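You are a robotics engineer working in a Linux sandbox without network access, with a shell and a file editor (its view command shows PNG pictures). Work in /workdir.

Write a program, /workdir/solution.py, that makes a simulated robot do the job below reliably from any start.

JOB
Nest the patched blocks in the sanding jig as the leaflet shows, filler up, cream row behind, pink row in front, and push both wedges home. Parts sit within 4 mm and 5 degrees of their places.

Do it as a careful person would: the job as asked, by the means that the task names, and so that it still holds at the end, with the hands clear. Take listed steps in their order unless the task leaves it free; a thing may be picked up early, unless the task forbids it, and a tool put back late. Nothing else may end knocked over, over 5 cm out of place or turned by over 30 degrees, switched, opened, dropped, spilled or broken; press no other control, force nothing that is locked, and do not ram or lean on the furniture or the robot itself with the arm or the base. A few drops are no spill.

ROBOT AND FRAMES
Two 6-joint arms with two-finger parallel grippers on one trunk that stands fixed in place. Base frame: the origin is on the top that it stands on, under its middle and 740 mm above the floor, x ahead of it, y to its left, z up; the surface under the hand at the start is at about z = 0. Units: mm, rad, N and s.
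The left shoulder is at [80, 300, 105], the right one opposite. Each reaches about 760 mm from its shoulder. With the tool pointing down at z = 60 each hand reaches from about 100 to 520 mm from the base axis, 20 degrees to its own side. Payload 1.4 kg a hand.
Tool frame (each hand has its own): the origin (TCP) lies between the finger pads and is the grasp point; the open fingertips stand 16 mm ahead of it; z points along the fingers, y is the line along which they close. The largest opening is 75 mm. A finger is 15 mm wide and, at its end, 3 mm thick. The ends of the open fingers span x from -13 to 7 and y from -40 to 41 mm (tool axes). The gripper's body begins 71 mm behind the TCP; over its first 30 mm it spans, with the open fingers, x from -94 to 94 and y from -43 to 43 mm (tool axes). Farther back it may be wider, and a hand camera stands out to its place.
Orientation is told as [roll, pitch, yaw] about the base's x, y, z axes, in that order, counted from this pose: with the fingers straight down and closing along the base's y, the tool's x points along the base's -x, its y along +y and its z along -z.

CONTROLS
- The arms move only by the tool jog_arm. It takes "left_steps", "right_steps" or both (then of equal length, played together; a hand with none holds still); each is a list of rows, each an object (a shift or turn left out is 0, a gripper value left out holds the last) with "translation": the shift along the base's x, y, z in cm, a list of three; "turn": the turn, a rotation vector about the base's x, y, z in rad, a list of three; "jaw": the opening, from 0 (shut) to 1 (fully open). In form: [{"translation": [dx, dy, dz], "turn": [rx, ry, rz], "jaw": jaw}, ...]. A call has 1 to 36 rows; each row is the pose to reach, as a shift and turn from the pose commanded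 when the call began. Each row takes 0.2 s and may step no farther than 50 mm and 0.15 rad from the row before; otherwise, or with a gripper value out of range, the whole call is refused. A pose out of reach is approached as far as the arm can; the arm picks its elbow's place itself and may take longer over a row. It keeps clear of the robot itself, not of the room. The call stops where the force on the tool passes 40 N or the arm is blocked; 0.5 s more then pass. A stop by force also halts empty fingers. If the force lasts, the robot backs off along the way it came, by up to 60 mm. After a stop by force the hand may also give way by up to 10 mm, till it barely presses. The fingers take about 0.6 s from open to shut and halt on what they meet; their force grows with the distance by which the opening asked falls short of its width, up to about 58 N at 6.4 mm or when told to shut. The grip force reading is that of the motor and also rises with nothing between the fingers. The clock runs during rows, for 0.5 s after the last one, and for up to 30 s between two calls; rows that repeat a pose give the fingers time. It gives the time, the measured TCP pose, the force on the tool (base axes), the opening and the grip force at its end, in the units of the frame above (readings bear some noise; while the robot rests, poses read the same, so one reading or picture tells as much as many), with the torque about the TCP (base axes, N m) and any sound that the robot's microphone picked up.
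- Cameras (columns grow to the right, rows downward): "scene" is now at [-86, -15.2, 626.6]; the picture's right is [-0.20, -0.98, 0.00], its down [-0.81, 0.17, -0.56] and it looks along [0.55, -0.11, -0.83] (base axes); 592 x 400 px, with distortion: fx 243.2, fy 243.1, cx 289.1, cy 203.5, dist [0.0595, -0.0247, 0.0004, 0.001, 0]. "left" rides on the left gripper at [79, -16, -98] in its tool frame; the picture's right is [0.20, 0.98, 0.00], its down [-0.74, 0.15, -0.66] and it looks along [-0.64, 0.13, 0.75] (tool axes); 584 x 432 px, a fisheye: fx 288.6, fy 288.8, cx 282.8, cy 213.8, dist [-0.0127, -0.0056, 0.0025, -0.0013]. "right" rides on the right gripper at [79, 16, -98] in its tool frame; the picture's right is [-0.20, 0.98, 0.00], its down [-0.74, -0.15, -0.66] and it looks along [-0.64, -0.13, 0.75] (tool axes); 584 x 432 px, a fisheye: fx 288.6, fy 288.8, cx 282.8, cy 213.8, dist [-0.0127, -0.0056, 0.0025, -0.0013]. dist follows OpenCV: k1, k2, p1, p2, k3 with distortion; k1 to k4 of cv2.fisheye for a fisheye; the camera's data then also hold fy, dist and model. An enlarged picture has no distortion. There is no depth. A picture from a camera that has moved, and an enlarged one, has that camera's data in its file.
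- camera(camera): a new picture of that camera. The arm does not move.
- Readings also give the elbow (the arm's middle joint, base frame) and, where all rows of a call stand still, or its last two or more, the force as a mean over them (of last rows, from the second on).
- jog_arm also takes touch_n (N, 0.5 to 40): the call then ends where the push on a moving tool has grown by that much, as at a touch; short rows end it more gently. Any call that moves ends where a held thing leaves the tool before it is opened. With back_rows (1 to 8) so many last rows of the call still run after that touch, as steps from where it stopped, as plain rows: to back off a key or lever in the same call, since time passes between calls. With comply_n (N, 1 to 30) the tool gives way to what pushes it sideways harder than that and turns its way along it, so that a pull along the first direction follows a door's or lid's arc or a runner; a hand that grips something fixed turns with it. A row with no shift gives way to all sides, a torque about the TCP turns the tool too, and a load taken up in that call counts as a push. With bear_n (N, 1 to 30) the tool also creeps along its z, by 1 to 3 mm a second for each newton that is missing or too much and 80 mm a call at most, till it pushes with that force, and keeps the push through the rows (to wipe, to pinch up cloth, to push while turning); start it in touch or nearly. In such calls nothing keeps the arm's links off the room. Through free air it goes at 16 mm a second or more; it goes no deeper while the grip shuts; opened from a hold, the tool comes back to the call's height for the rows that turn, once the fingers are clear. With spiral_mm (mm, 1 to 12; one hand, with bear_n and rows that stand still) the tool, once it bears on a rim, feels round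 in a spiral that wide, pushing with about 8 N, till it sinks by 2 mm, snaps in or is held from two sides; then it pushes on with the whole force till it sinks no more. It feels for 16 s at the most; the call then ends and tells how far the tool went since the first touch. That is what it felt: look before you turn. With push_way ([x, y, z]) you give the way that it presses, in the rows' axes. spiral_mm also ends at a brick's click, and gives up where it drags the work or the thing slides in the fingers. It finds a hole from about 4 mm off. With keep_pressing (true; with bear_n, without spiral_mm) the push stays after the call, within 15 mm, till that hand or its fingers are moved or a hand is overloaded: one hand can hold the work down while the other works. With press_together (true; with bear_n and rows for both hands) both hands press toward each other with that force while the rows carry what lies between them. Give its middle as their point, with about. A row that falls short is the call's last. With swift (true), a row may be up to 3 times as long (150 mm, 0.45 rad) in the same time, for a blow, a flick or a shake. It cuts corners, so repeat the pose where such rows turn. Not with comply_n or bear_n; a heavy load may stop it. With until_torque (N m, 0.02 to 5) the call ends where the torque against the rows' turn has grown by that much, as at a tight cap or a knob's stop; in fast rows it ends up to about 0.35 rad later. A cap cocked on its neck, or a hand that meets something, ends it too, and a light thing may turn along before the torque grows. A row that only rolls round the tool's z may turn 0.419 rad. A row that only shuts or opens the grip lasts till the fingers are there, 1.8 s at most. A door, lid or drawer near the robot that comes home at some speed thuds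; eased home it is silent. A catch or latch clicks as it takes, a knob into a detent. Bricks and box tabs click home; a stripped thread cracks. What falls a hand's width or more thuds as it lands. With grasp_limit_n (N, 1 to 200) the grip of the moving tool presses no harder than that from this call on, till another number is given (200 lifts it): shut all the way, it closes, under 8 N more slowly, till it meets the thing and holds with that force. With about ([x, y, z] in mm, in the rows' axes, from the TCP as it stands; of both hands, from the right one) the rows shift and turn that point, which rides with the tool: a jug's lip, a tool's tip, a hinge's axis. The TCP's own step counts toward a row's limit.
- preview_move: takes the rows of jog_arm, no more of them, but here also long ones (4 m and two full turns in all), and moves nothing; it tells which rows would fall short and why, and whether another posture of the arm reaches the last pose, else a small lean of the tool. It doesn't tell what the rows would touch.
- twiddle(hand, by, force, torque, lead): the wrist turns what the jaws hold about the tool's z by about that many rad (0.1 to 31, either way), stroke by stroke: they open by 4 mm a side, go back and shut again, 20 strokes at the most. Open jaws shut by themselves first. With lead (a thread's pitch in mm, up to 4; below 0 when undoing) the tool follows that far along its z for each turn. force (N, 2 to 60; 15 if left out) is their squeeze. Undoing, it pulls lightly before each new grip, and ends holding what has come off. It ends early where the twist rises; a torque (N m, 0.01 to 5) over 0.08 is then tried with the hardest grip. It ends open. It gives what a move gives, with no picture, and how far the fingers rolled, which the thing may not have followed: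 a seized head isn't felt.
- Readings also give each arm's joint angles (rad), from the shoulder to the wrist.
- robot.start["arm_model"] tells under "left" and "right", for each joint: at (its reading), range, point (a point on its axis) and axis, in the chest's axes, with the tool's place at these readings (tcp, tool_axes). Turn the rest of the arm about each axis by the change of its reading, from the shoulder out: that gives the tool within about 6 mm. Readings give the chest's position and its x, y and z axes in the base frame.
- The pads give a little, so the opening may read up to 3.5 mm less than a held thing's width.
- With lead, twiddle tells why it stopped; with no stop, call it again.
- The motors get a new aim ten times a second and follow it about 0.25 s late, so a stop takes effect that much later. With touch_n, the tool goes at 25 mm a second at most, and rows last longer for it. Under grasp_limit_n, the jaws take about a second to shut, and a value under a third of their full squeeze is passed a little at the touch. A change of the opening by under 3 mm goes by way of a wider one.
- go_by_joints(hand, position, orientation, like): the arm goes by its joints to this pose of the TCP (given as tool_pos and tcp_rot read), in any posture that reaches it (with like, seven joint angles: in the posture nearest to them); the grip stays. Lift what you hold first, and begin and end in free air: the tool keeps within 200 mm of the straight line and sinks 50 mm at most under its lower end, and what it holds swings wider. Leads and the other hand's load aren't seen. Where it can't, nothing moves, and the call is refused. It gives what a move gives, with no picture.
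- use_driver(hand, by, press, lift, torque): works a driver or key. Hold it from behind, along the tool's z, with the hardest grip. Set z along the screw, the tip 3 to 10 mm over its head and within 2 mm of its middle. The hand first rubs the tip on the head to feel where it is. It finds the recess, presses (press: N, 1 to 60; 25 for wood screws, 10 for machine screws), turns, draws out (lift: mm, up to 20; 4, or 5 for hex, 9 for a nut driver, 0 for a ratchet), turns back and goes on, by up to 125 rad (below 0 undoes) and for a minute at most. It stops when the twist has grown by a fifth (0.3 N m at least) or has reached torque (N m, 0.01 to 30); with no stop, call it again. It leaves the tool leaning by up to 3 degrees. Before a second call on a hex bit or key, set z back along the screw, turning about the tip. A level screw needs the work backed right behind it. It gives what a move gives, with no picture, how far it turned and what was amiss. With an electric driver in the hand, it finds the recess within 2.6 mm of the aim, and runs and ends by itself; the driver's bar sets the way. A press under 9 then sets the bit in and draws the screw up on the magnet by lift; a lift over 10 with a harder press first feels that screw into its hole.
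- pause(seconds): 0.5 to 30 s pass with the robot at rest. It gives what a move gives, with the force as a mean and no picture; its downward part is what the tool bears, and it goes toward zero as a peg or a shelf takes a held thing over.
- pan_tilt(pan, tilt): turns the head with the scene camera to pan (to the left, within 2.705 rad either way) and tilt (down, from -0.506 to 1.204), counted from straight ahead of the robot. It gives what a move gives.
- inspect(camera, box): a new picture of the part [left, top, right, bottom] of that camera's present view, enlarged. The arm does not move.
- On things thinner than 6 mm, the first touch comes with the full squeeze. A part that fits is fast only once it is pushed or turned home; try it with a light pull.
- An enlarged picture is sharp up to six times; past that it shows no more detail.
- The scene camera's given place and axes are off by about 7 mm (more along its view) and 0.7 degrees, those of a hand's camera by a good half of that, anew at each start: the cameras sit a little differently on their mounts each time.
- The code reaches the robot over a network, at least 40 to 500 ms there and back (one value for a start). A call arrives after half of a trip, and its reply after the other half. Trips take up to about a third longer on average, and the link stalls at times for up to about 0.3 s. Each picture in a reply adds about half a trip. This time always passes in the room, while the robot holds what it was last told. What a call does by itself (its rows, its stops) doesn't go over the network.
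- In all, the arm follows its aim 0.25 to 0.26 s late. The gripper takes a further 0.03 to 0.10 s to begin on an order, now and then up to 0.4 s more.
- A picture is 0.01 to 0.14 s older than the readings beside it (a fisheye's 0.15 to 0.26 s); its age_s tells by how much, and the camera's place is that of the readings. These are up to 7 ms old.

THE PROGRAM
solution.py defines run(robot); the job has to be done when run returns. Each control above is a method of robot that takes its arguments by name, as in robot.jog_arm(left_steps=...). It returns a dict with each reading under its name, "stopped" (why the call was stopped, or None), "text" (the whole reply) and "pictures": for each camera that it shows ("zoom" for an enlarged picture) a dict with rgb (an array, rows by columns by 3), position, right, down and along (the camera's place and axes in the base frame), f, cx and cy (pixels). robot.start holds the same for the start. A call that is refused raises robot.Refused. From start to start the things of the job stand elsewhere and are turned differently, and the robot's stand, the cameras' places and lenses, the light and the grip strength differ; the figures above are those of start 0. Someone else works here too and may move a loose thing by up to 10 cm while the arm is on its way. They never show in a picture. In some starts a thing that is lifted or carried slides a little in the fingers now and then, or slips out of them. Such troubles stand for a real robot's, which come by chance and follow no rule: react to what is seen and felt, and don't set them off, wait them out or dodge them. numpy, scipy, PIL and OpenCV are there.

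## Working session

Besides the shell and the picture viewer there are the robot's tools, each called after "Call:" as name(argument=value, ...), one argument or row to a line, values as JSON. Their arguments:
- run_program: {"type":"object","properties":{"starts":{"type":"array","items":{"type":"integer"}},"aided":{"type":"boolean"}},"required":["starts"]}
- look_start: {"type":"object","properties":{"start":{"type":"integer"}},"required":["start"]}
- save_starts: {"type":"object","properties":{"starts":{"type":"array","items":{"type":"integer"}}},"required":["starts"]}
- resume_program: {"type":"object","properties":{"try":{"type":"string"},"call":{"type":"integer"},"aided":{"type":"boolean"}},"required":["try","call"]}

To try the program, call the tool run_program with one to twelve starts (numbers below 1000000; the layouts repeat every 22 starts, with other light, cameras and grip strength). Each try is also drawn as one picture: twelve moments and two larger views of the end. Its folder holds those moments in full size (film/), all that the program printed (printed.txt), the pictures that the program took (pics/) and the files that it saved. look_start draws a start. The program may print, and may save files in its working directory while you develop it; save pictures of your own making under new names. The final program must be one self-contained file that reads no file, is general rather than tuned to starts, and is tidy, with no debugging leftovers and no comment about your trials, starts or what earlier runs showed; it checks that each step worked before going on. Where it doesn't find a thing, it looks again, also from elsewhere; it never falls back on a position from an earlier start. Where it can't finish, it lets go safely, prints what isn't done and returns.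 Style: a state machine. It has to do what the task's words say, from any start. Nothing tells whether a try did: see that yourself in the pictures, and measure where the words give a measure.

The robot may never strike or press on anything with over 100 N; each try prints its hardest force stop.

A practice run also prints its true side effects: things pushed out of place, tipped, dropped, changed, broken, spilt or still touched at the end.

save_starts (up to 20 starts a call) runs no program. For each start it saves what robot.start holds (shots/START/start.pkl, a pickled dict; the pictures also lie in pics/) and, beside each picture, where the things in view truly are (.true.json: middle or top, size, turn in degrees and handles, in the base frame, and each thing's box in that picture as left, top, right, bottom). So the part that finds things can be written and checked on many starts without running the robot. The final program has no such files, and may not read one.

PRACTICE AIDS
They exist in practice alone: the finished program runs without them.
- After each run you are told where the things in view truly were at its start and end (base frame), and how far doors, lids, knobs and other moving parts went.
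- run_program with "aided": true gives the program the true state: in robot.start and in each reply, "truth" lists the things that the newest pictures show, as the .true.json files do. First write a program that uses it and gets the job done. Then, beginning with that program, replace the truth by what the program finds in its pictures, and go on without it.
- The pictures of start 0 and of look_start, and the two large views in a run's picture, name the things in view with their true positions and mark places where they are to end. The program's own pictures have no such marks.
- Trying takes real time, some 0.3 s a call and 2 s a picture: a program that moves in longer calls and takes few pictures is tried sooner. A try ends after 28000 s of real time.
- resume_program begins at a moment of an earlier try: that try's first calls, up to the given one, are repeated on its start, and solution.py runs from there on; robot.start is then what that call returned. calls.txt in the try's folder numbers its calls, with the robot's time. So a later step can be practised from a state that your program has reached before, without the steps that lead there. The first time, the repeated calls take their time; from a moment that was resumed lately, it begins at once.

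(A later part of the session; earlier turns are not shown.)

```bash
cd /workdir && cat src/e_arm.py
```

```text
from d_find import *


# ---------------------------------------------------------------- the arms

class Trouble(Exception):
    """A step did not come out as planned."""


ROW_MM, ROW_RAD, ROWS = 45.0, 0.13, 36

# What makes the true tool pose differ from the read one, as means and spreads: joint offsets,
# give under the hand's weight, the base against the scene, the tool against the wrist.
ERROR_MEAN = np.r_[np.zeros(6), -0.004, -0.001, -0.009, -0.02, np.zeros(12)]
ERROR_SPREAD = np.r_[0.01, 0.01, 0.008, 0.02, 0.035, 0.03, 0.002, 0.003, 0.004, 0.004,
                     9, 9, 2, 0.3 * DEG, DEG, DEG, 1, 1, 2, 0.3 * DEG, 0.3 * DEG, DEG]
PLAY = spread(0.9, 0.6, 0.2, 0.2)
SLIDE = np.diag(np.square([1.5, 0.5, 1.5, 0.7 * DEG, 2 * DEG, 0.7 * DEG]))     # of a part between the pads


def error_slopes(side, reading):
    """How each of those errors nudges the tool."""
    q = joints_for(side, reading)
    frames = arm_frames(side, np.where(np.isnan(q), [0, 1.2, CRANK, 0.5, np.pi / 2, 0], q))
    point, axes = reading[:3, 3], reading[:3, :3]
    hinges = [frame[:3, k] * sign for frame, k, sign in zip(frames, (2, 1, 1, 1, 0, 2), (-side, 1, 1, 1, side, side))]
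    joints = np.array([np.r_[np.cross(hinge, point - frame[:3, 3]), hinge] for hinge, frame in zip(hinges, frames)]).T
    load = (lever(axes @ [-25, 0, -95]) @ joints)[2, 1:5] / [300, 300, 100, 100]
    return np.hstack([joints, joints[:, 1:5] * load, lever(point - arm_base(side)), np.kron(np.eye(2), axes)])


class Rig:
    """The robot's calls; every reply brings both arms up to date."""

    def __init__(self, robot):
        self.robot = robot
        self.arms = [Arm(self, name, robot.start) for name in SIDES]

    def call(self, control, **arguments):
        try:
            reply = getattr(self.robot, control)(**arguments)
        except self.robot.Refused as refusal:
            raise Trouble(f"{control} was refused: {refusal}") from refusal
        if "left_tool_pos" in reply:
            for arm in self.arms:
                arm.note(reply)
        return reply

    def view(self, camera, box=None):
        if box is None:
            return View(self.call("camera", camera=camera)["pictures"][camera])
        return View(self.call("inspect", camera=camera, box=[int(edge) for edge in box])["pictures"]["zoom"])

    def other(self, arm):
        return self.arms[arm is self.arms[0]]

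    def bodies(self):
        return [thing for arm in self.arms for thing in arm.body()]


class Arm:
    """One arm. Its poses are true ones, as far as its camera has shown how its readings err."""

    def __init__(self, rig, name, start):
        self.rig, self.name, self.side = rig, name, SIDES[name]
        self.note(start)
        self.aim = self.reading
        self.mount = None
        self.errors, self.doubt = ERROR_MEAN.copy(), np.diag(ERROR_SPREAD ** 2)
        self.local_error = np.zeros(6)
        self.held = None    # the part between the fingers, posed in the tool's frame
        self.barred = []    # tool poses at which the robot would not go on
        self.shunned = []   # tool poses at which a step failed

    def note(self, reply):
        self.reading = shift(*reply[self.name + "_tool_pos"])
        self.reading[:3, :3] = Rotation.from_euler("xyz", reply[self.name + "_tcp_rot"]).as_matrix() @ DOWN[:3, :3]
        self.opening = reply[self.name + "_opening"]

    def error_at(self, reading):
        return error_slopes(self.side, reading) @ self.errors + self.local_error

    @property
    def tool(self):
        return nudged(self.reading, self.error_at(self.reading))

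    @property
    def load(self):
        """The held part, where it is now."""
        return self.held.at(self.tool @ self.held.pose)

    def lead(self, most):
        """How far the command is ahead of the soft arm, cut to so many mm."""
        return at_most(self.aim[:3, 3] - self.reading[:3, 3], most)

    def reading_for(self, tool):
        reading = tool
        for _ in range(3):
            reading = nudged(tool, -self.error_at(reading))
        return reading

    def joints(self, tools):
        """The true joint angles for one or many tool poses."""
        base = shift(*arm_base(self.side))
        base_error = nudged(base, self.errors[10:16]) @ inverse(base)
        return joints_for(self.side, inverse(base_error) @ tools @ inverse(nudged(np.eye(4), self.errors[16:])))

    def room(self, tools):
        q = self.joints(np.asarray(tools))
        return np.minimum(room_in(q), room_in(q - self.errors[:6]))

    def body(self):
        return hand_of(self.tool, self.opening) + links_of(self.side, joints_for(self.side, self.reading))

    # ------------------------------------------------------------ moving

    def rows_along(self, start, path, pace):
        """Readings one row apart along the path, setting off and arriving gently."""
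        poses = [start] + [self.reading_for(tool) for tool in path]
        steps = [step_between(a, b) for a, b in zip(poses, poses[1:])]
        lengths = [max(np.linalg.norm(s[:3]) / ROW_MM, np.linalg.norm(s[3:]) / ROW_RAD) / pace + 1e-6 for s in steps]
        marks = np.r_[0, np.cumsum(lengths)]
        count = int(marks[-1] + 1.5) + (2 if marks[-1] > 1 else 0)
        speeds = np.minimum(1, np.minimum(np.arange(count) + 1, np.arange(count, 0, -1) - 0.3) / 2.5)
        rows = []
        for mark in np.cumsum(speeds) / speeds.sum() * marks[-1]:
            k = min(np.searchsorted(marks, mark) - 1, len(steps) - 1)
            rows.append(nudged(poses[k], steps[k] * (mark - marks[k]) / lengths[k]))
        return rows

    def send(self, rows, opening=None, **options):
        """Plays rows of readings. Returns why the arm was stopped, if it was."""
        while rows:
            now, rows = rows[:ROWS], rows[ROWS:]
            steps = [step_between(self.aim, row) for row in now]
            jaw = {} if opening is None else {"jaw": float(np.clip(opening / WIDEST, 0, 1))}
            steps = [{"translation": (step[:3] / 10).tolist(), "turn": step[3:].tolist(), **jaw} for step in steps]
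            reply = self.rig.call("jog_arm", **{self.name + "_steps": steps}, **options)
            trace("send", self.name, len(now), opening, options, reply["stopped"] and reply["stopped"][:60], step_between(now[-1], self.reading) * U, reply[self.name + "_wrist_force"], self.opening)  #dev
            if "out of reach" in reply["text"]:
                self.aim = self.reading
                self.barred.append(self.tool)
                raise Trouble(f"the {self.name} arm doesn't reach")
            if reply["stopped"]:
                way = [pose for a, b in zip([self.aim] + now, now) for pose in line(a, b, 1)]
                self.aim = min(way, key=lambda pose: np.dot(apart(pose, self.reading), [1, 100]))
                return reply["stopped"]
            self.aim = now[-1]
        return None

    def move(self, legs, opening=None, pace=1.0, **options):
        """Moves along legs, each a list of tool poses. Returns why the arm was stopped, if it was."""
        rows = [self.aim]
        for leg in legs:
            rows += self.rows_along(rows[-1], leg, pace)
        return self.send(rows[1:] + rows[-1:], opening, **options)

    def go(self, legs, opening=None, pace=1.0, **options):
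        """A move that should meet nothing."""
        stopped = self.move(legs, opening, pace, **options)
        if stopped:
            raise Trouble(f"the {self.name} arm was stopped: {stopped}")
        if apart(self.aim, self.reading)[0] > 14:
            raise Trouble(f"the {self.name} arm is held back")

    def set_jaw(self, opening, **options):
        return self.send([self.aim] * 3, opening, **options)

    def relax(self, opening):
        """Opens the fingers, and takes back a sideways lead that would make the freed hand jump."""
        return self.send([shift(*(self.lead(2) - self.lead(30))[:2]) @ self.aim] * 3, opening)

    # ------------------------------------------------------------ the hand's camera

    def find_mount(self):
        """Finds how the camera really sits from where it shows the fingers. Ends with them open."""
        views, fingers = [], []
        for opening in (30, WIDEST):
            self.set_jaw(opening)
            views.append(self.rig.view(self.name))
            fingers.append(fingers_of(np.eye(4), self.opening))
        views[0].pose = told = inverse(self.reading) @ views[-1].told
        trials = np.pad(lattice(*[np.arange(-12, 12.1, 1.5)] * 3), ((0, 0), (0, 3)))
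        fits = []
        for step in best_steps(views[0], fingers[0], [], np.zeros(3), trials, 3, outline_only=True):
            views[0].pose = nudged(told, -step)
            fit_camera(views, fingers, [], spread(4, 4, 0.3, 0.3), prior=told, outline_only=True)
            shares = [agreement([view], own, outline_only=True)[0] for view, own in zip(views, fingers)]
            fits.append((np.mean(shares), views[0].pose))
        share, self.mount = max(fits, key=lambda fit: fit[0])
        trace("mount", self.name, share, step_between(told, self.mount) * U)  #dev
        return share > 0.5

    def snap(self):
        """A picture from the hand's camera, without the hand and what it holds, whose pose is brought up to date."""
        view = self.rig.view(self.name)
        view.pose = self.mount
        view.mask_out(hand_of(np.eye(4), self.opening)[:3], 4)
        if self.held:
            self.fit_held(view)
            view.mask_out([self.held], 4)
        view.pose = self.tool @ self.mount
        return view

    def fit_held(self, view):
        held, before = self.held, self.held.pose
        to_part = lever(before[:3, 3] - [0, 0, TIP - 4])
        fits = []
        for scale in (1, 3, 8):
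            covariance = to_part @ SLIDE @ np.diag([scale, 1, scale, 1, scale, 1]) ** 2 @ to_part.T
            held.pose = before
            for step in best_steps(view, [held], [], before[:3, 3], draws(covariance, 2000), 2):
                held.pose = nudged(before, step)
                fit_thing([view], held, [], covariance, prior=before)
                fits.append((agreement([view], [held])[0], held.pose))
            share, held.pose = max(fits, key=lambda fit: fit[0])
            if share > 0.8:
                break
        trace("held", share, scale, step_between(before, held.pose) * U)  #dev
        if share < 0.5:
            held.pose = before
            raise Trouble(f"the {self.name} hand's camera doesn't show the part in the fingers")

    def locate(self, view, things, others):
        """Poses the hand's view among the things, and learns from it. Returns whether they fit."""
        slopes = error_slopes(self.side, self.reading)
        tool = nudged(self.reading, slopes @ self.errors)
        prior = tool @ self.mount
        to_camera = lever(prior[:3, 3] - tool[:3, 3])
        expected = slopes @ self.doubt @ slopes.T + PLAY
        covariance = to_camera @ expected @ to_camera.T
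        view.pose = prior
        fits = []
        for step in best_steps(view, things, others, prior[:3, 3], draws(3 * covariance, 4000), 3, blur=2):
            view.pose = nudged(prior, -step)
            left = fit_camera([view], [things], others, 2 * covariance, (8, 5, 3, 2, 2), prior)
            fits.append((*agreement([view], things, others), view.pose, left))
            if fits[-1][0] > 0.7:
                break
        share, shown, view.pose, left = max(fits, key=lambda fit: fit[0])
        found = step_between(tool, view.pose @ inverse(self.mount))
        trace("locate", self.name, share, shown, found * U, "exp", np.sqrt(np.diag(expected))[:3], "left", np.sqrt(np.diag(left)) * U)  #dev
        if share < 0.45 or shown < 25:
            view.pose = self.tool @ self.mount
            return False
        to_tool = np.linalg.inv(to_camera)
        gain = self.doubt @ slopes.T @ np.linalg.inv(expected)
        self.errors += gain @ found
        self.doubt -= gain @ (expected - to_tool @ left @ to_tool.T / 2) @ gain.T
        self.local_error = found - slopes @ gain @ found
        return True
```

```bash
cd /workdir && cat src/h_job.py
```

```text
from g_plan import *


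# ---------------------------------------------------------------- the job, as a state machine

SQUEEZE, TOUCH, PUSH = 40.0, 12.0, 22.0     # N
OVERSHOOT = {BAR: 28.0, WEDGE: 17.0}        # how far the soft arm is aimed beyond a push's end
HIGHEST = {BLOCK: 11, BAR: 7, WEDGE: 9}     # how far above the board a part may at most be let go
PATIENCE, MOST_STEPS = 10, 90               # troubles without progress; steps in all


class Job:
    """Each state does one step, checks it, and returns the next state."""

    def __init__(self, robot):
        self.rig = Rig(robot)
        self.scene = Scene(self.rig)
        self.planner = Planner(self.scene)
        self.move = None
        self.trained = False
        self.pushed, self.pushes = set(), []    # places pushed home since the rows last changed; all pushes
        self.troubles = self.steps = self.most_filled = self.tries = self.searches = 0

    def run(self):
        state = self.calibrate
        while state:
            trace("STATE", state.__name__)  #dev
            try:
                state = state()
            except Trouble as trouble:
                print(f"{state.__name__}: {trouble}")
                trace("TROUBLE", trouble)  #dev
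                self.troubles += 1
                if self.move:
                    self.move.arm.shunned.append(self.move.arm.tool)
                state = self.recover if self.troubles <= PATIENCE + 2 else self.let_go

    # ------------------------------------------------------------ moves that the states share

    def travel(self, arm, goal, opening=None):
        obstacles = self.scene.obstacles() + self.rig.other(arm).body()
        span = arm.opening if opening is None else opening
        radii = RADII if self.scene.jig else (210,)
        for margin, stops in product((9, 4, 0), [[]] if arm.held else [[], [parked_tool(arm.side)]]):
            ways = [route(arm, a, b, span, obstacles, arm.held, radii, margin)
                    for a, b in zip([arm.tool] + stops, stops + [goal])]
            if all(ways):
                arm.local_error = np.zeros(6)
                arm.go(sum(ways, []), opening, pace=0.7 if arm.held else 1.0)
                return
        raise Trouble(f"the {arm.name} arm has no free way")

    def park(self, *arms):
        for arm in arms:
            if apart(arm.tool, parked_tool(arm.side))[0] > 60:
                self.travel(arm, parked_tool(arm.side), min(arm.opening, 50))

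    def come_over(self, arm, part, hover, opening):
        """Brings the hand to where hover() says, and makes sure by sight that the part is under it."""
        self.park(self.rig.other(arm))
        self.travel(arm, hover(), opening)
        for _ in range(3):
            if not self.scene.track([self.scene.look(arm, sure=False, moved=part)], part):
                self.scene.forget(part)
                raise Trouble(f"the {NAMES[part.kind]} is not where it was")
            distance, angle = apart(arm.tool, hover())
            if distance < 6 and angle < 4 * DEG:
                return
            arm.go([[hover()]], pace=0.5)
        raise Trouble(f"the hand doesn't get over the {NAMES[part.kind]}")

    def holds(self, arm):
        return abs(arm.opening - self.move.grip.width + 1) < 4.5

    def check_hold(self, arm):
        if not self.holds(arm):
            raise Trouble(f"the {NAMES[self.move.part.kind]} is not between the fingers")

    # ------------------------------------------------------------ getting to know the bench

    def calibrate(self):
        for arm in self.rig.arms:
            if not arm.find_mount():
                raise Trouble(f"the {arm.name} hand's camera doesn't show the fingers")
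        return self.survey

    def survey(self):
        self.move = None
        self.park(*self.rig.arms)
        if not self.scene.survey():
            self.rig.call("pan_tilt", pan=(0.0, 0.6, -0.6)[self.troubles % 3], tilt=0.95)
            raise Trouble("the jig is not in sight")
        self.searches = 0
        return self.search if self.trained else self.train

    def train(self):
        """Each hand looks at the bench from a few sides, which shows how its arm's readings err."""
        self.trained = True
        for arm in self.rig.arms:
            self.park(self.rig.other(arm))
            bearing, radius = polar(arm.side, self.scene.jig.pose @ shift(-90))[:2]
            for swing, nearer, twist in ((0, 210, 0), (-0.3, 110, 1.0), (0.3, 110, -1.0)):
                tool = from_polar(arm.side, [bearing + swing, np.clip(radius - nearer, 240, 420), 115, twist, 0, 0])
                if self.planner.can_come(arm, tool, WIDEST):
                    self.travel(arm, tool, WIDEST)
                    self.scene.look(arm, sure=False)
        return self.search

    def search(self):
        """Looks with a hand's camera for parts that the head's camera didn't find."""
        if len(self.scene.parts) < len(PLACES) and self.searches < 10:
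            for arm, tool, seen in self.planner.viewpoints()[:25]:
                if self.planner.can_come(arm, tool, WIDEST):
                    self.searches += 1
                    self.scene.unseen[seen] = 0
                    self.park(self.rig.other(arm))
                    self.travel(arm, tool, WIDEST)
                    self.scene.look_for_parts(arm)
                    return self.search
        return self.choose

    # ------------------------------------------------------------ choosing the next step

    def places_left(self):
        return [place for place in PLACES if not self.scene.occupant(place) or place.push and place not in self.pushed]

    def is_spent(self):
        return self.troubles >= PATIENCE or self.steps > MOST_STEPS

    def choose(self):
        places = self.places_left()
        if len(PLACES) - len(places) > self.most_filled:
            self.most_filled, self.troubles = len(PLACES) - len(places), 0
        self.steps += 1
        if not places or self.is_spent():
            return self.review
        if self.scene.changed:
            return self.survey
        self.move, self.tries = None, 0
        return self.begin(self.planner.next_move(places), f"no part in sight can be brought to be the {places[0].name}")

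    def begin(self, move, otherwise):
        if not move:
            raise Trouble(otherwise)
        self.move = move
        if isinstance(move, Stroke):
            state = self.push if move.place else self.slide
        else:
            state = self.carry if move.arm.held else self.approach
        trace("PLAN", move.place and move.place.name, state.__name__, move.arm.name, move.part.kind, xyw(self.scene.on_jig(move.part)), *([polar(move.arm.side, t) for t in move.tools()[1:]] + [xyw(inverse(self.scene.jig.pose) @ getattr(move, "expected", move.part.pose))] if isinstance(move, Stroke) else [xyw(inverse(self.scene.jig.pose) @ move.goal), move.opening, polar(move.arm.side, move.part.pose @ move.grip.pose), polar(move.arm.side, move.goal @ move.grip.pose)]))  #dev
        return state

    # ------------------------------------------------------------ moving a part

    def approach(self):
        move = self.move
        self.come_over(move.arm, move.part, lambda: move.way_in()[0], max(move.opening, 50))
        return self.grasp

    def grasp(self):
        move, arm = self.move, self.move.arm
        hover, near, tool = move.way_in()
        arm.go([[near]], move.opening, pace=0.5)
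        arm.go([[tool]], pace=0.3, touch_n=TOUCH)
        if arm.tool[2, 3] > tool[2, 3] + 3.5:
            raise Trouble(f"the fingers don't get down beside the {NAMES[move.part.kind]}")
        arm.set_jaw(0, grasp_limit_n=SQUEEZE)
        self.check_hold(arm)
        self.scene.parts.remove(move.part)
        arm.held = move.part.at(inverse(arm.tool) @ move.part.pose)
        if move.place and apart(move.part.pose, move.goal)[0] < 12 and not move.place.push:
            return self.adjust
        arm.go([[near], [hover]], pace=0.4)
        self.check_hold(arm)
        arm.snap()
        return self.carry

    def carry(self):
        move, arm = self.move, self.move.arm
        self.travel(arm, move.way_down()[0])
        self.check_hold(arm)
        return self.seat if move.place else self.set_down

    def set_down(self):
        move, arm = self.move, self.move.arm
        self.scene.look(arm, sure=False)
        tool = move.way_down()[1]
        arm.go([[raised(tool, 10)]], pace=0.5)
        arm.move([[raised(tool, -1)]], pace=0.3, touch_n=TOUCH)
        self.check_hold(arm)
        if arm.load.pose[2, 3] > 6:
            raise Trouble(f"something lies under the {NAMES[move.part.kind]}")
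        return self.release

    def seat(self):
        """Lowers the held part into the jig, past one edge at a time, till it hangs just over the board."""
        move, arm = self.move, self.move.arm
        self.tries += 1
        if self.tries > 5:
            raise Trouble(f"the {move.place.name} doesn't go in")
        self.scene.look(arm)
        if not self.planner.can_put(move, margin=-3.5):
            raise Trouble(f"the {NAMES[move.part.kind]} has slid too far in the fingers")
        poses = self.planner.entry(arm.held, move.goal, -arm.tool[:3, 0])
        tools = [pose @ inverse(arm.held.pose) for pose in poses]
        distance, angle = apart(arm.tool, tools[0])
        arm.go([[tools[0]]], pace=0.4)
        if distance > 16 or angle > 4 * DEG:
            return self.seat
        arm.move([[tool] for tool in tools[1:]], pace=0.3, touch_n=TOUCH)
        self.check_hold(arm)
        return self.adjust

    def adjust(self):
        """Looks whether the held part is down in its place, and slides it by what it is off."""
        move, arm = self.move, self.move.arm
        foot, highest = move.part.shape.foot, HIGHEST[move.part.shape]
        for slides in range(4):
            self.scene.look(arm)
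            misses = apply(arm.load.pose, foot) - apply(move.goal, foot)
            off, up = np.linalg.norm(misses[:, :2], axis=1).max(), misses[:, 2].max()
            trace("SEAT", self.tries, slides, step_between(inverse(self.scene.jig.pose) @ move.goal, self.scene.on_jig(arm.load)) * U)  #dev
            if off < 2.3 + slides and up < (highest if slides else 4.5):
                return self.release
            if off > 12 or up > 1.5 * highest or slides == 3:
                break
            tool = shift(*arm.lead(2)[:2]) @ move.way_down()[1]
            arm.move([[raised(arm.tool, 3)], [raised(tool, max(up, HOVER) + 3)]], pace=0.3, touch_n=TOUCH)
            arm.move([[raised(tool, HOVER)]], pace=0.3, touch_n=TOUCH)
            self.check_hold(arm)
        arm.go([[raised(arm.tool, OVER_JIG - arm.load.pose[2, 3])]], pace=0.3)
        self.check_hold(arm)
        return self.seat

    def release(self):
        move, arm = self.move, self.move.arm
        move.part.pose = levelled(arm.load.pose, self.scene.floor_at(arm.load.pose))
        high = arm.load.pose[2, 3] > BOARD + 4
        self.scene.put_down(move.part)
        arm.held = None
        if move.place and move.place.kind != "wedge":
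            self.pushed.clear()
        arm.relax(move.release)
        arm.go([[raised(arm.tool, move.grip.bite + 8)], [above(arm, arm.tool, 38)]], pace=0.5)
        return self.press if high and move.part.shape is BLOCK else self.verify

    def press(self):
        """Presses down a block that was let go high, in case it hangs between its neighbours."""
        move, arm = self.move, self.move.arm
        tool = raised(move.part.pose @ move.grip.pose, move.grip.bite)
        arm.set_jaw(0)
        arm.move([[raised(tool, 14)], [raised(tool, -5)]], pace=0.3, touch_n=TOUCH)
        trace("PRESSED", step_between(tool, arm.tool) * U)  #dev
        arm.go([[raised(tool, 12)], [above(arm, tool, 30)]], pace=0.4)
        arm.set_jaw(move.release)
        return self.verify

    def verify(self):
        move, arm = self.move, self.move.arm
        if not self.scene.track([self.scene.look(arm, sure=False, moved=move.part)], move.part):
            raise Trouble(f"the {NAMES[move.part.kind]} doesn't lie where it was put")
        return self.choose

    def slide(self):
        """Slides a part with shut fingers; the survey then tells where it has got to."""
        move, arm = self.move, self.move.arm
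        self.come_over(arm, move.part, lambda: move.tools()[0], 0)
        start, end = move.tools()[1:]
        self.scene.forget(move.part)
        arm.move([[raised(start, 20)], [start]], pace=0.3, touch_n=TOUCH)
        arm.move([line(start, end, 20)], pace=0.2, touch_n=TOUCH)
        arm.go([[raised(arm.tool, 20)], [above(arm, arm.tool, 45)]], pace=0.4)
        return self.survey

    def push(self):
        move, arm, place = self.move, self.move.arm, self.move.place
        hover, before, end = move.tools()
        self.come_over(arm, move.part, lambda: hover, 0)
        way = self.scene.jig.pose[:3, :2] @ place.push
        beyond = OVERSHOOT[move.part.shape] + min(16, 8 * self.pushes.count(place))
        self.pushes.append(place)
        arm.go([[hover], [before]], pace=0.3, touch_n=TOUCH)
        arm.move([line(before, shift(*beyond * way) @ end, 10)], pace=0.3, touch_n=PUSH)
        trace("PUSHED", (arm.tool[:3, 3] - end[:3, 3]) @ way, step_between(end, arm.tool) * U)  #dev
        short = max(0, (end[:3, 3] - arm.tool[:3, 3]) @ way)
        back = shift(*-(short + 4) * way) @ end
        arm.go([[back], [raised(back, 25)], [above(arm, back, 45)]], pace=0.4)
        move.part.pose = shift(*-short * way) @ self.scene.jig.pose @ place.pose
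        self.scene.confirm([self.scene.look(arm, sure=False, moved=move.part)], move.part)
        if self.scene.occupant(place):
            self.pushed.add(place)
            return self.inspect if place is FRONT_BAR else self.choose
        if place is FRONT_BAR:
            return self.unjam
        raise Trouble(f"the {place.name} is not home")

    def unjam(self):
        bar = self.move.part
        self.troubles += 1
        self.inspect()
        return self.begin(bar in self.scene.parts and self.planner.unjamming(bar), "the front bar is not home")

    def inspect(self):
        """Checks closely with the head's camera how the parts sit in the jig."""
        self.move = None
        self.park(*self.rig.arms)
        self.scene.inspect()
        trace("INSPECT", [tuple(np.round((self.scene.miss(q, p.pose) * U)[[0, 1, 5]], 1).tolist()) for p in PLACES for q in self.scene.parts if q.kind == p.kind and np.linalg.norm(self.scene.miss(q, p.pose)[:3]) < 20])  #dev
        return self.choose

    # ------------------------------------------------------------ mending and ending

    def recover(self):
        """Sets down what is held, lifts the hands clear, and starts over from a fresh look."""
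        for arm in self.rig.arms:
            if arm.held and not self.holds(arm):
                arm.held = None
            if not arm.held and 3 < arm.opening < WIDEST - 20 and self.move and arm is self.move.arm:
                arm.relax(arm.opening + 6)
            if arm.tool[2, 3] < 85:
                arm.move([[raised(arm.tool, 15)], [above(arm, arm.tool, 40)]], pace=0.4)
            if arm.held:
                return self.begin(self.planner.unloading(self.move), "there is no spot to set the part down")
        return self.survey if all(arm.mount is not None for arm in self.rig.arms) else self.calibrate

    def review(self):
        self.inspect()
        scene = self.scene
        self.pushed -= {place for place in WEDGES if not scene.is_home(place)}
        if self.places_left() and not self.is_spent():
            self.troubles += 1
            return self.search
        return self.report

    def let_go(self):
        """Lowers what is still held till it rests, opens the fingers and lifts the hands."""
        for arm in self.rig.arms:
            with suppress(Trouble):
                if arm.held:
                    arm.move([[raised(arm.tool, -arm.load.pose[2, 3])]], pace=0.3, touch_n=TOUCH)
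                    arm.held = None
                    arm.relax(arm.opening + 10)
                arm.move([[above(arm, arm.tool, max(0, 100 - arm.tool[2, 3]))]], pace=0.4)
        return self.report

    def report(self):
        left = [place.name for place in PLACES if not self.scene.is_home(place)]
        print("not done: " + ", ".join(left) if left else "done: all parts sit in their places")


def run(robot):
    Job(robot).run()
```

```bash
cd /workdir && cat src/f_scene.py src/d_find.py
```

```text
from e_arm import *


# ---------------------------------------------------------------- what lies where

PINKISH = 0.035

# How near its place a part has to be (mm, rad): as it is laid in, once the rows are pushed together, and in the end.
LAID, READY, HOME = (6.5, 8 * DEG), (3.3, 4 * DEG), (3.9, 4.8 * DEG)


class Scene:
    """The jig, the leaflet and the parts, as last seen."""

    def __init__(self, rig):
        self.rig = rig
        self.jig = self.leaflet = None
        self.parts, self.misfits = [], []   # misfits lie near their places, but not near enough
        self.changed = False                # whether a part has gone from where it lay since the last survey
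        self.camera_error, self.whole = np.eye(4), None     # how the head's camera really sits; its last full view
        self.cells = self.unseen = None     # spots on the bench, and how much each is worth a look

    def things(self, but=None):
        return [thing for thing in [self.jig, self.leaflet] + self.parts if thing and thing is not but]

    def obstacles(self, but=None):
        wall = [Thing("wall", WALL, self.jig.pose)] if self.jig else []
        return self.things(but) + wall + STAND + [TABLE]

    def bench(self):
        return Area(self.jig.pose, (-520, 230), (-600, 600))

    def board(self):
        return Area(self.jig.pose, (-260, 80), (-260, 260))

    def missing(self, shape):
        kinds = [kind for kind in COUNTS if SHAPES[kind] is shape]
        return sum(COUNTS[kind] for kind in kinds) - sum(part.shape is shape for part in self.parts)

    # ------------------------------------------------------------ the head's camera

    def head_view(self, box=None):
        view = self.rig.view("scene", box)
        view.pose = view.told @ self.camera_error
        view.mask_out(self.rig.bodies(), 1)
        return view

    def close_up(self, pose, solid):
        """An enlarged picture that holds the solid at that pose."""
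        pixels = self.whole.project(apply(pose, solid.reshape(-1, 3)))
        size = np.array(self.whole.rgb.shape[1::-1])
        half = size * np.clip((np.ptp(pixels, axis=0) / size).max() * 1.06, 1 / 6, 1) / 2
        middle = np.clip((pixels.min(0) + pixels.max(0)) / 2, half, size - half)
        return self.head_view([*(middle - half), *(middle + half)])

    def tiles(self, whole):
        """Enlarged pictures that cover the bench."""
        pixels = whole.project(self.bench().grid(20, 20)).reshape(-1, 2)
        pixels = pixels[whole.usable(pixels)]
        size = np.array(whole.rgb.shape[1::-1]) / 2.8
        low, high = pixels.min(0), pixels.max(0)
        counts = np.ceil((high - low - 6) / (size - 6)).astype(int)
        corners = lattice(*[np.linspace(a, max(a, b - s), n) for a, b, s, n in zip(low, high, size, counts)])
        views = []
        for corner in corners:
            inside = ((pixels >= corner) & (pixels <= corner + size)).all(1)
            if inside.sum() > 15:
                views.append(self.head_view([*corner, *np.minimum(corner + size, whole.rgb.shape[1::-1])]))
                pixels = pixels[~inside]
        return views

    def find_jig(self, whole):
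        """Finds the jig, and from its known size how the head's camera really sits."""
        note_table_tone(whole, Area(np.eye(4), (0, 550), (-450, 450)), [])
        for pose in candidates([whole], JIG, Area(np.eye(4), (50, 800), (-650, 650)), 0, 3, pitch=4.0):
            jig = Thing("jig", JIG, pose)
            fit_thing([whole], jig, [], spread(5, 0.001, 0.001, 2), (3, 2, 2))
            view = self.close_up(jig.pose, JIG.corners)
            fit_camera([view], [[jig]], [], spread(8, 10, 1, 1), (10, 8, 6, 4, 3, 2, 2), view.told)
            share = agreement([view], [jig])[0]
            trace("jig", xyw(jig.pose), share, step_between(view.told, view.pose) * U)  #dev
            if share > 0.55:
                self.jig, self.camera_error = jig, inverse(view.told) @ view.pose
                whole.pose = whole.told @ self.camera_error
                return True
        return False

    def find_leaflet(self, whole):
        fits = []
        for y in (-140, -70, 0, 70, 140):
            leaflet = Thing("leaflet", LEAFLET, self.jig.pose @ shift(130, y))
            trials = lattice(np.arange(-60, 61, 5), np.arange(-50, 51, 5), [0], [0], [0], np.arange(-14, 15) * DEG)
            trials[:, :2] = trials[:, :2] @ self.jig.pose[:2, :2].T
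            leaflet.pose = nudged(leaflet.pose, best_steps(whole, [leaflet], [], leaflet.pose[:3, 3], trials, blur=1)[0])
            fit_thing([whole], leaflet, [], spread(10, 0.001, 0.001, 3), (5, 4, 3, 2, 2))
            fits.append((agreement([whole], [leaflet])[0], leaflet))
        share, leaflet = max(fits, key=lambda fit: fit[0])
        trace("leaflet", xyw(inverse(self.jig.pose) @ leaflet.pose), [round(f[0], 2) for f in fits])  #dev
        if share > 0.5:
            self.leaflet = leaflet

    # ------------------------------------------------------------ the parts

    def name(self, views, part):
        """Gives the part its kind by the tone of its top, if that shows and suits its shape."""
        tones = top_tones(views, part, self.things(but=part))
        if len(tones) >= 6 and likeness(tones, part.shape).mean() > 0.4:
            part.redness = np.median(tones[:, 0])
            part.kind = {BAR: "bar", WEDGE: "wedge", BLOCK: "pink" if part.redness > PINKISH else "cream"}[part.shape]

    def sort_blocks(self):
        """With all blocks in sight and falling into two halves by tone, the redder half is pink."""
        blocks = sorted((part for part in self.parts if part.shape is BLOCK), key=lambda part: part.redness)
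        if not self.missing(BLOCK) and np.diff([block.redness for block in blocks]).argmax() == COUNTS["cream"] - 1:
            for k, block in enumerate(blocks):
                block.kind = "cream" if k < COUNTS["cream"] else "pink"
            trace("redness", np.array([block.redness for block in blocks]))  #dev

    def overlaps(self, part):
        return clearance(part.skin(), self.things(but=part), 1) < -4 or clearance(
            apply(part.pose, part.shape.skin * [0.9, 0.4, 0] + [0, 0, 10]), self.things(but=part), 1) < -2

    def floor_at(self, pose):
        return BOARD if self.jig.gap(np.r_[pose[:2, 3], 1]) < 0 else 0.0

    def fit_lying(self, views, part):
        """Fits a part that lies flat. Returns the share of its edges borne out and the weight of all."""
        others = self.things(but=part)
        part.pose = refit(views, part, others)[0].pose
        if part.shape is BAR:
            slid = [part.at(part.pose @ shift(x)) for x in np.arange(-120, 121, 4)]
            part.pose = max(slid, key=lambda bar: np.prod(agreement(views, [bar], others))).pose
            fit_thing(views, part, others, LYING)
        return agreement(views, [part], others)

    def find_parts(self, views, area, floor=0.0):
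        """Looks in the views for the parts that are missing."""
        for shape in (BAR, WEDGE, BLOCK):
            if not self.missing(shape):
                continue
            found, poses = [], candidates(views, shape, area, floor, 18 if shape is BLOCK else 6)
            for pose in poses + [self.jig.pose @ place.pose for place in PLACES if SHAPES[place.kind] is shape]:
                part = Thing(None, shape, pose)
                own = in_sight(views, part)
                if own and self.floor_at(pose) == floor and not self.overlaps(part):
                    found.append((*self.fit_lying(own, part), part, own))
            for share, shown, part, own in sorted(found, key=lambda fit: -fit[0] ** 4 * fit[1]):
                if share > 0.8 and shown > 30 and self.missing(shape) and not self.overlaps(part):
                    self.name(own, part)
                    if part.kind:
                        self.parts.append(part)
                if share > 0.6 and (part.kind or not self.overlaps(part)): trace("part", part.kind, xyw(self.on_jig(part)), floor, share, shown)  #dev
        self.sort_blocks()

    def track(self, views, part):
        """Refits a known part. Returns whether the views show it there, or None if they show too little."""
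        own = in_sight(views, part)
        if not own:
            return None
        trial, share, shown = refit(own, part, self.things(but=part))
        trace("track", part.kind, xyw(self.on_jig(trial)), xyw(trial.pose) - xyw(part.pose), share, shown)  #dev
        if shown < 30:
            return None
        found = bool(share > 0.6 and self.jig.gap(apply(trial.pose, trial.shape.rim) + [0, 0, 2]).min() > -1.8)
        if found:
            part.pose = trial.pose
        return found

    def confirm(self, views, part):
        """Refits a part, afresh from its place if it has one, and forgets it if the views deny it."""
        found = self.track(views, part)
        for place in PLACES:
            if found is False and self.sits(part, place):
                twin = part.at(self.jig.pose @ place.pose)
                self.parts.remove(part)
                found = self.track(views, twin)
                self.parts.append(part)
                part.pose = twin.pose
        if found is False:
            self.forget(part)

    def forget(self, part):
        self.parts.remove(part)
        self.changed = True

    def put_down(self, part):
        self.parts.append(part)
        self.misfits = [other for other in self.misfits if other is not part]

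    def survey(self):
        """Brings everything up to date with the head's camera. Returns whether the jig is in sight."""
        whole = self.whole = self.head_view()
        if not self.jig and not self.find_jig(whole):
            return False
        if not self.leaflet:
            self.find_leaflet(whole)
        views = self.tiles(whole)
        for view in views:
            note_table_tone(view, self.bench(), self.things())
        for part in list(self.parts):
            self.confirm(views, part)
        self.changed = False
        self.find_parts(views, self.bench())
        self.find_parts(views, self.board(), BOARD)
        self.cells = self.bench().grid(25, 15).reshape(-1, 3)
        seen = np.any([view.usable(view.project(self.cells)) for view in views], axis=0)
        self.unseen = np.where(seen, 0.03, 1.0) * (np.abs(apply(inverse(self.jig.pose), self.cells)[:, 1]) < 540)
        return True

    def inspect(self):
        """Refits the parts in the jig in enlarged pictures, and notes those that sit too loosely."""
        views = [self.close_up(self.jig.pose, prism(box(-165, 25, y - 105, y + 105), 0, FENCE)) for y in (-95, 95)]
        for part in [part for part in self.parts if not self.is_loose(part)]:
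            self.confirm(views, part)
        self.misfits, within = [], HOME if any(map(self.occupant, WEDGES)) else READY
        self.misfits = [part for place in PLACES
                        if not place.push and (part := self.occupant(place)) and not self.sits(part, place, within)]

    def look(self, arm, sure=True, moved=None):
        """Takes a picture with the hand's camera, finds the hand from it, and checks the parts near by."""
        view = arm.snap()
        robot = self.rig.other(arm).body() + arm.body()[4:6]
        located = arm.locate(view, [self.jig] + [part for part in self.parts if part is not moved], self.things() + robot)
        if sure and not located:
            raise Trouble(f"the {arm.name} hand's camera doesn't show what was expected")
        view.mask_out(robot)
        for part in [part for part in self.parts if located and part is not moved]:
            if apart(part.pose, arm.tool)[0] < 90 + part.shape.radius:
                if not self.is_loose(part):
                    self.track([view], part)
                else:
                    share, shown = agreement([view], [part], self.things())
                    self.changed |= bool(share < 0.4 and shown > 50)
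        if sure and arm.held and arm.held.shape is BAR:
            self.look_at_ends(arm)
        return view

    def look_at_ends(self, arm):
        """Refits a held bar with the head's camera, which tells far better how it lies lengthwise."""
        bar = arm.load
        views = [self.close_up(bar.pose, prism(box(x - 50, x + 50, -30, 30), 0, 20)) for x in (-140, 140)]
        along = np.r_[bar.pose[:3, 0], 0, 0, 0]
        covariance = spread(0.6, 0.6, 0.25, 0.25) + 16 * np.outer(along, along)
        slid = [bar.at(bar.pose @ shift(x)) for x in sorted(np.arange(-12, 12.1, 1.5), key=abs)]
        fitted = max(slid, key=lambda trial: agreement(views, [trial], self.things())[0])
        fit_thing(views, fitted, self.things(), covariance, prior=bar.pose)
        share, shown = agreement(views, [fitted], self.things())
        trace("ends", share, shown, step_between(self.on_jig(bar), self.on_jig(fitted)) * U)  #dev
        if share > 0.75 and shown > 20:
            arm.held.pose = inverse(arm.tool) @ fitted.pose

    def look_for_parts(self, arm):
        view = self.look(arm, sure=False)
        ahead = view.pose[:3, 3] + 200 * view.pose[:3, 2]
        area = Area(shift(*ahead[:2]), (-240, 240), (-240, 240))
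        note_table_tone(view, area, self.things())
        for floor in (0.0, BOARD):
            self.find_parts([view], area, floor)

    # ------------------------------------------------------------ parts and places

    def on_jig(self, part):
        return inverse(self.jig.pose) @ part.pose

    def is_loose(self, part):
        return bool(part.pose[2, 3] < BOARD / 2)

    def miss(self, part, pose):
        """The step from a pose in the jig's frame to the part, in that frame."""
        turns = (0, np.pi) if part.shape is BAR else (0,)
        steps = [step_between(pose @ turn(z=angle), self.on_jig(part)) for angle in turns]
        return min(steps, key=lambda step: np.linalg.norm(step[3:]))

    def sits(self, part, place, within=LAID):
        if part.kind != place.kind or part in self.misfits:
            return False
        off, turned = np.linalg.norm(self.miss(part, place.pose).reshape(2, 3), axis=1)
        return off < within[0] and turned < within[1] and off + turned * part.shape.radius < 10

    def occupant(self, place):
        return next((part for part in self.parts if self.sits(part, place)), None)

    def is_home(self, place):
        return any(self.sits(part, place, HOME) for part in self.parts)

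    def spare(self):
        """The parts that are in no place."""
        return [part for part in self.parts if not any(self.sits(part, place) for place in PLACES)]

    def is_lined_up(self, part, place):
        """Whether the part lies on the board where a push takes it to the place."""
        if not place.push or part.kind != place.kind or self.is_loose(part):
            return False
        miss, way = self.miss(part, place.pose), np.r_[place.push, 0]
        along = miss[:3] @ way
        before, across, turned = {BAR: (20, 5, 5 * DEG), WEDGE: (85, 14, 12 * DEG)}[part.shape]
        return -before < along < 6 and np.linalg.norm(miss[:3] - along * way) < across and abs(miss[5]) < turned
from c_view import *


# ---------------------------------------------------------------- finding things

# Tones are log(red / green), log(green / blue) and log(green), each less that of the table.
TONES = {BLOCK: ((-0.17, -0.12, 0.15), (0.2, 0.13, 1.5)), BAR: ((0.17, 0.07, -0.8), (0.45, 0.35, 0.1)),
         WEDGE: ((0.55, -0.5, -3.0), (4.0, 1.0, 0.2)), JIG: ((0.08, 0.16, -0.2), (0.32, 0.5, 0.7))}
TONE_SLACK = np.array([0.08, 0.08, 0.25])
LYING = spread(3, 0.001, 0.001, 4)
NEAR_BY = draws(spread(4, 0.001, 0.001, 3), 3000)


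def tones_of(rgb):
    red, green, blue = np.moveaxis(np.log(rgb + 4.0), -1, 0)
    return np.stack([red - green, green - blue, green], -1)


def likeness(tones, shape):
    low, high = TONES[shape]
    return np.clip(1 - np.maximum(low - tones, tones - high) / TONE_SLACK, 0, 1).prod(-1)


class Area:
    """A level rectangle, given by a frame and its bounds in that frame."""

    def __init__(self, frame, x, y):
        self.frame, self.x, self.y = frame, x, y

    def grid(self, pitch, z):
        x, y = np.meshgrid(np.arange(*self.x, pitch), np.arange(*self.y, pitch))
        return apply(self.frame, np.stack([x, y, np.full(x.shape, z)], -1))


def note_table_tone(view, area, things):
    """Gives the view the tone of the bare table in it."""
    pixels = view.project(area.grid(8, 0)).reshape(-1, 2)
    pixels = np.rint(pixels[view.usable(pixels)]).astype(int)
    bare = pixels[view.cover(things)[pixels[:, 1], pixels[:, 0]] == 0]
    samples = view.smooth[bare[:, 1], bare[:, 0]] if len(bare) > 20 else view.smooth.reshape(-1, 3)
    view.table = np.median(tones_of(samples), axis=0)


def top_face(shape, pitch):
    """Samples of the shape's top: along its outline, their directions, and inside it."""
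    on_top = (shape.points[:, 2] > shape.height - 0.1) & (shape.weights == 1)
    some = slice(None, None, 1 + on_top.sum() // 70)
    tangents = shape.tangents[on_top][some]
    inside = lattice(np.arange(shape.low[0], shape.high[0], pitch), np.arange(shape.low[1], shape.high[1], pitch),
                     [shape.height])
    inside = inside[shape.gap(inside - [0, 0, 3]) < -2.5]
    for x, y, _, radius, _, _ in shape.ovals:
        inside = inside[np.hypot(inside[:, 0] - x, inside[:, 1] - y) > radius + 1.5]
    inside = inside[np.random.default_rng(0).permutation(len(inside))[:30]]
    return shape.points[on_top][some], np.arctan2(tangents[:, 1], tangents[:, 0]), inside


def plan_of(views, shape, ground):
    """The views laid on a plane: how much each spot is an edge in 18 directions, and of the shape's tone."""
    total = np.zeros(ground.shape[:2] + (4,), np.float32)
    for view in views:
        pixels = view.project(ground)
        valid = cv2.erode(view.usable(pixels).astype(np.uint8), np.ones((3, 3))).astype(np.float32)
        tones = (tones_of(view.colours(pixels)) - view.table).astype(np.float32)
        gx, gy = (cv2.Sobel(tones, -1, *order, scale=1 / 8) * np.float32([2.5, 2.5, 1]) for order in ((1, 0), (0, 1)))
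        norm = (gx * gx + gy * gy).sum(2) + 0.04 ** 2
        layers = (gy * gy - gx * gx).sum(2) / norm, -2 * (gx * gy).sum(2) / norm, likeness(tones, shape), valid
        total += np.dstack(layers) * valid[..., None]
    unseen = total[..., 3] == 0
    cosine, sine, tone = np.moveaxis(total[..., :3] / np.maximum(total[..., 3:], 1), -1, 0)
    edges = [np.clip((cosine * np.cos(a) + sine * np.sin(a) - 0.4) / 0.5, 0, 1) for a in np.arange(18) * 20 * DEG]
    return ([np.where(unseen, 0.3, cv2.GaussianBlur(edge, (0, 0), 0.7)).astype(np.float32) for edge in edges],
            np.where(unseen, 0.3, tone).astype(np.float32))


def candidates(views, shape, area, floor, count, pitch=2.0):
    """The likeliest poses of the shape, lying on the given floor within the area."""
    ground = area.grid(pitch, floor + shape.height)
    edges, tone = plan_of(views, shape, ground)
    outline, directions, inside = top_face(shape, 3)
    rows, cols = tone.shape
    pad = int(shape.radius / pitch) + 2
    edges, tone = [np.pad(edge, pad) for edge in edges], np.pad(tone, pad)

    def mean_over(maps, points, yaw):
        total = np.zeros((rows, cols), np.float32)
        for layer, (x, y) in zip(maps, np.rint(apply(turn(z=yaw), points)[:, :2] / pitch).astype(int) + pad):
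            total += layer[y:y + rows, x:x + cols]
        return total / len(points)

    best, best_yaw = np.zeros((2, rows, cols), np.float32)
    for yaw in np.arange(0, np.pi if shape is BAR else 2 * np.pi, 1.8 * pitch / shape.radius):
        bins = np.rint((directions + yaw) / (10 * DEG)).astype(int) % 18
        score = mean_over([edges[k] for k in bins], outline, yaw) * mean_over([tone] * len(inside), inside, yaw)
        best_yaw[score > best] = yaw
        np.maximum(best, score, out=best)
    poses = []
    while len(poses) < count and best.max() > 0.12:
        row, col = np.unravel_index(best.argmax(), best.shape)
        poses.append(planar(*ground[row, col, :2], best_yaw[row, col] + yaw_of(area.frame), floor))
        taken = (120, 8) if shape is BAR else (14, 14)
        cv2.ellipse(best, (int(col), int(row)), [int(radius / pitch) for radius in taken],
                    float(best_yaw[row, col] / DEG), 0, 360, 0, -1)
    return poses


def top_tones(views, thing, others):
    """The tones at those spots on the thing's top that the views show."""
    points = apply(thing.pose, top_face(thing.shape, 3)[2])
    tones = [tones_of(view.colours(view.project(points)[None])[0])[view.shows(points, others)] - view.table
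             for view in views]
    return np.concatenate(tones)


def refit(views, thing, others, covariance=LYING, trials=NEAR_BY):
    """The thing as the views show it near its pose, the share of its edges borne out and the weight of all."""
    def starts():
        yield thing.pose
        for view in views:
            for step in best_steps(view, [thing], others, thing.pose[:3, 3], trials, 2, blur=1):
                yield nudged(thing.pose, step)

    fits = []
    for pose in starts():
        trial = thing.at(pose)
        fit_thing(views, trial, others, covariance)
        fits.append((trial, *agreement(views, [trial], others)))
        if fits[-1][1] > 0.9:
            break
    return max(fits, key=lambda fit: fit[1])


def in_sight(views, thing):
    """The views that have a fair part of the thing in them."""
    points = apply(thing.pose, thing.shape.rim[::5])
    return [view for view in views if view.usable(view.project(points)).mean() > 0.15]
```

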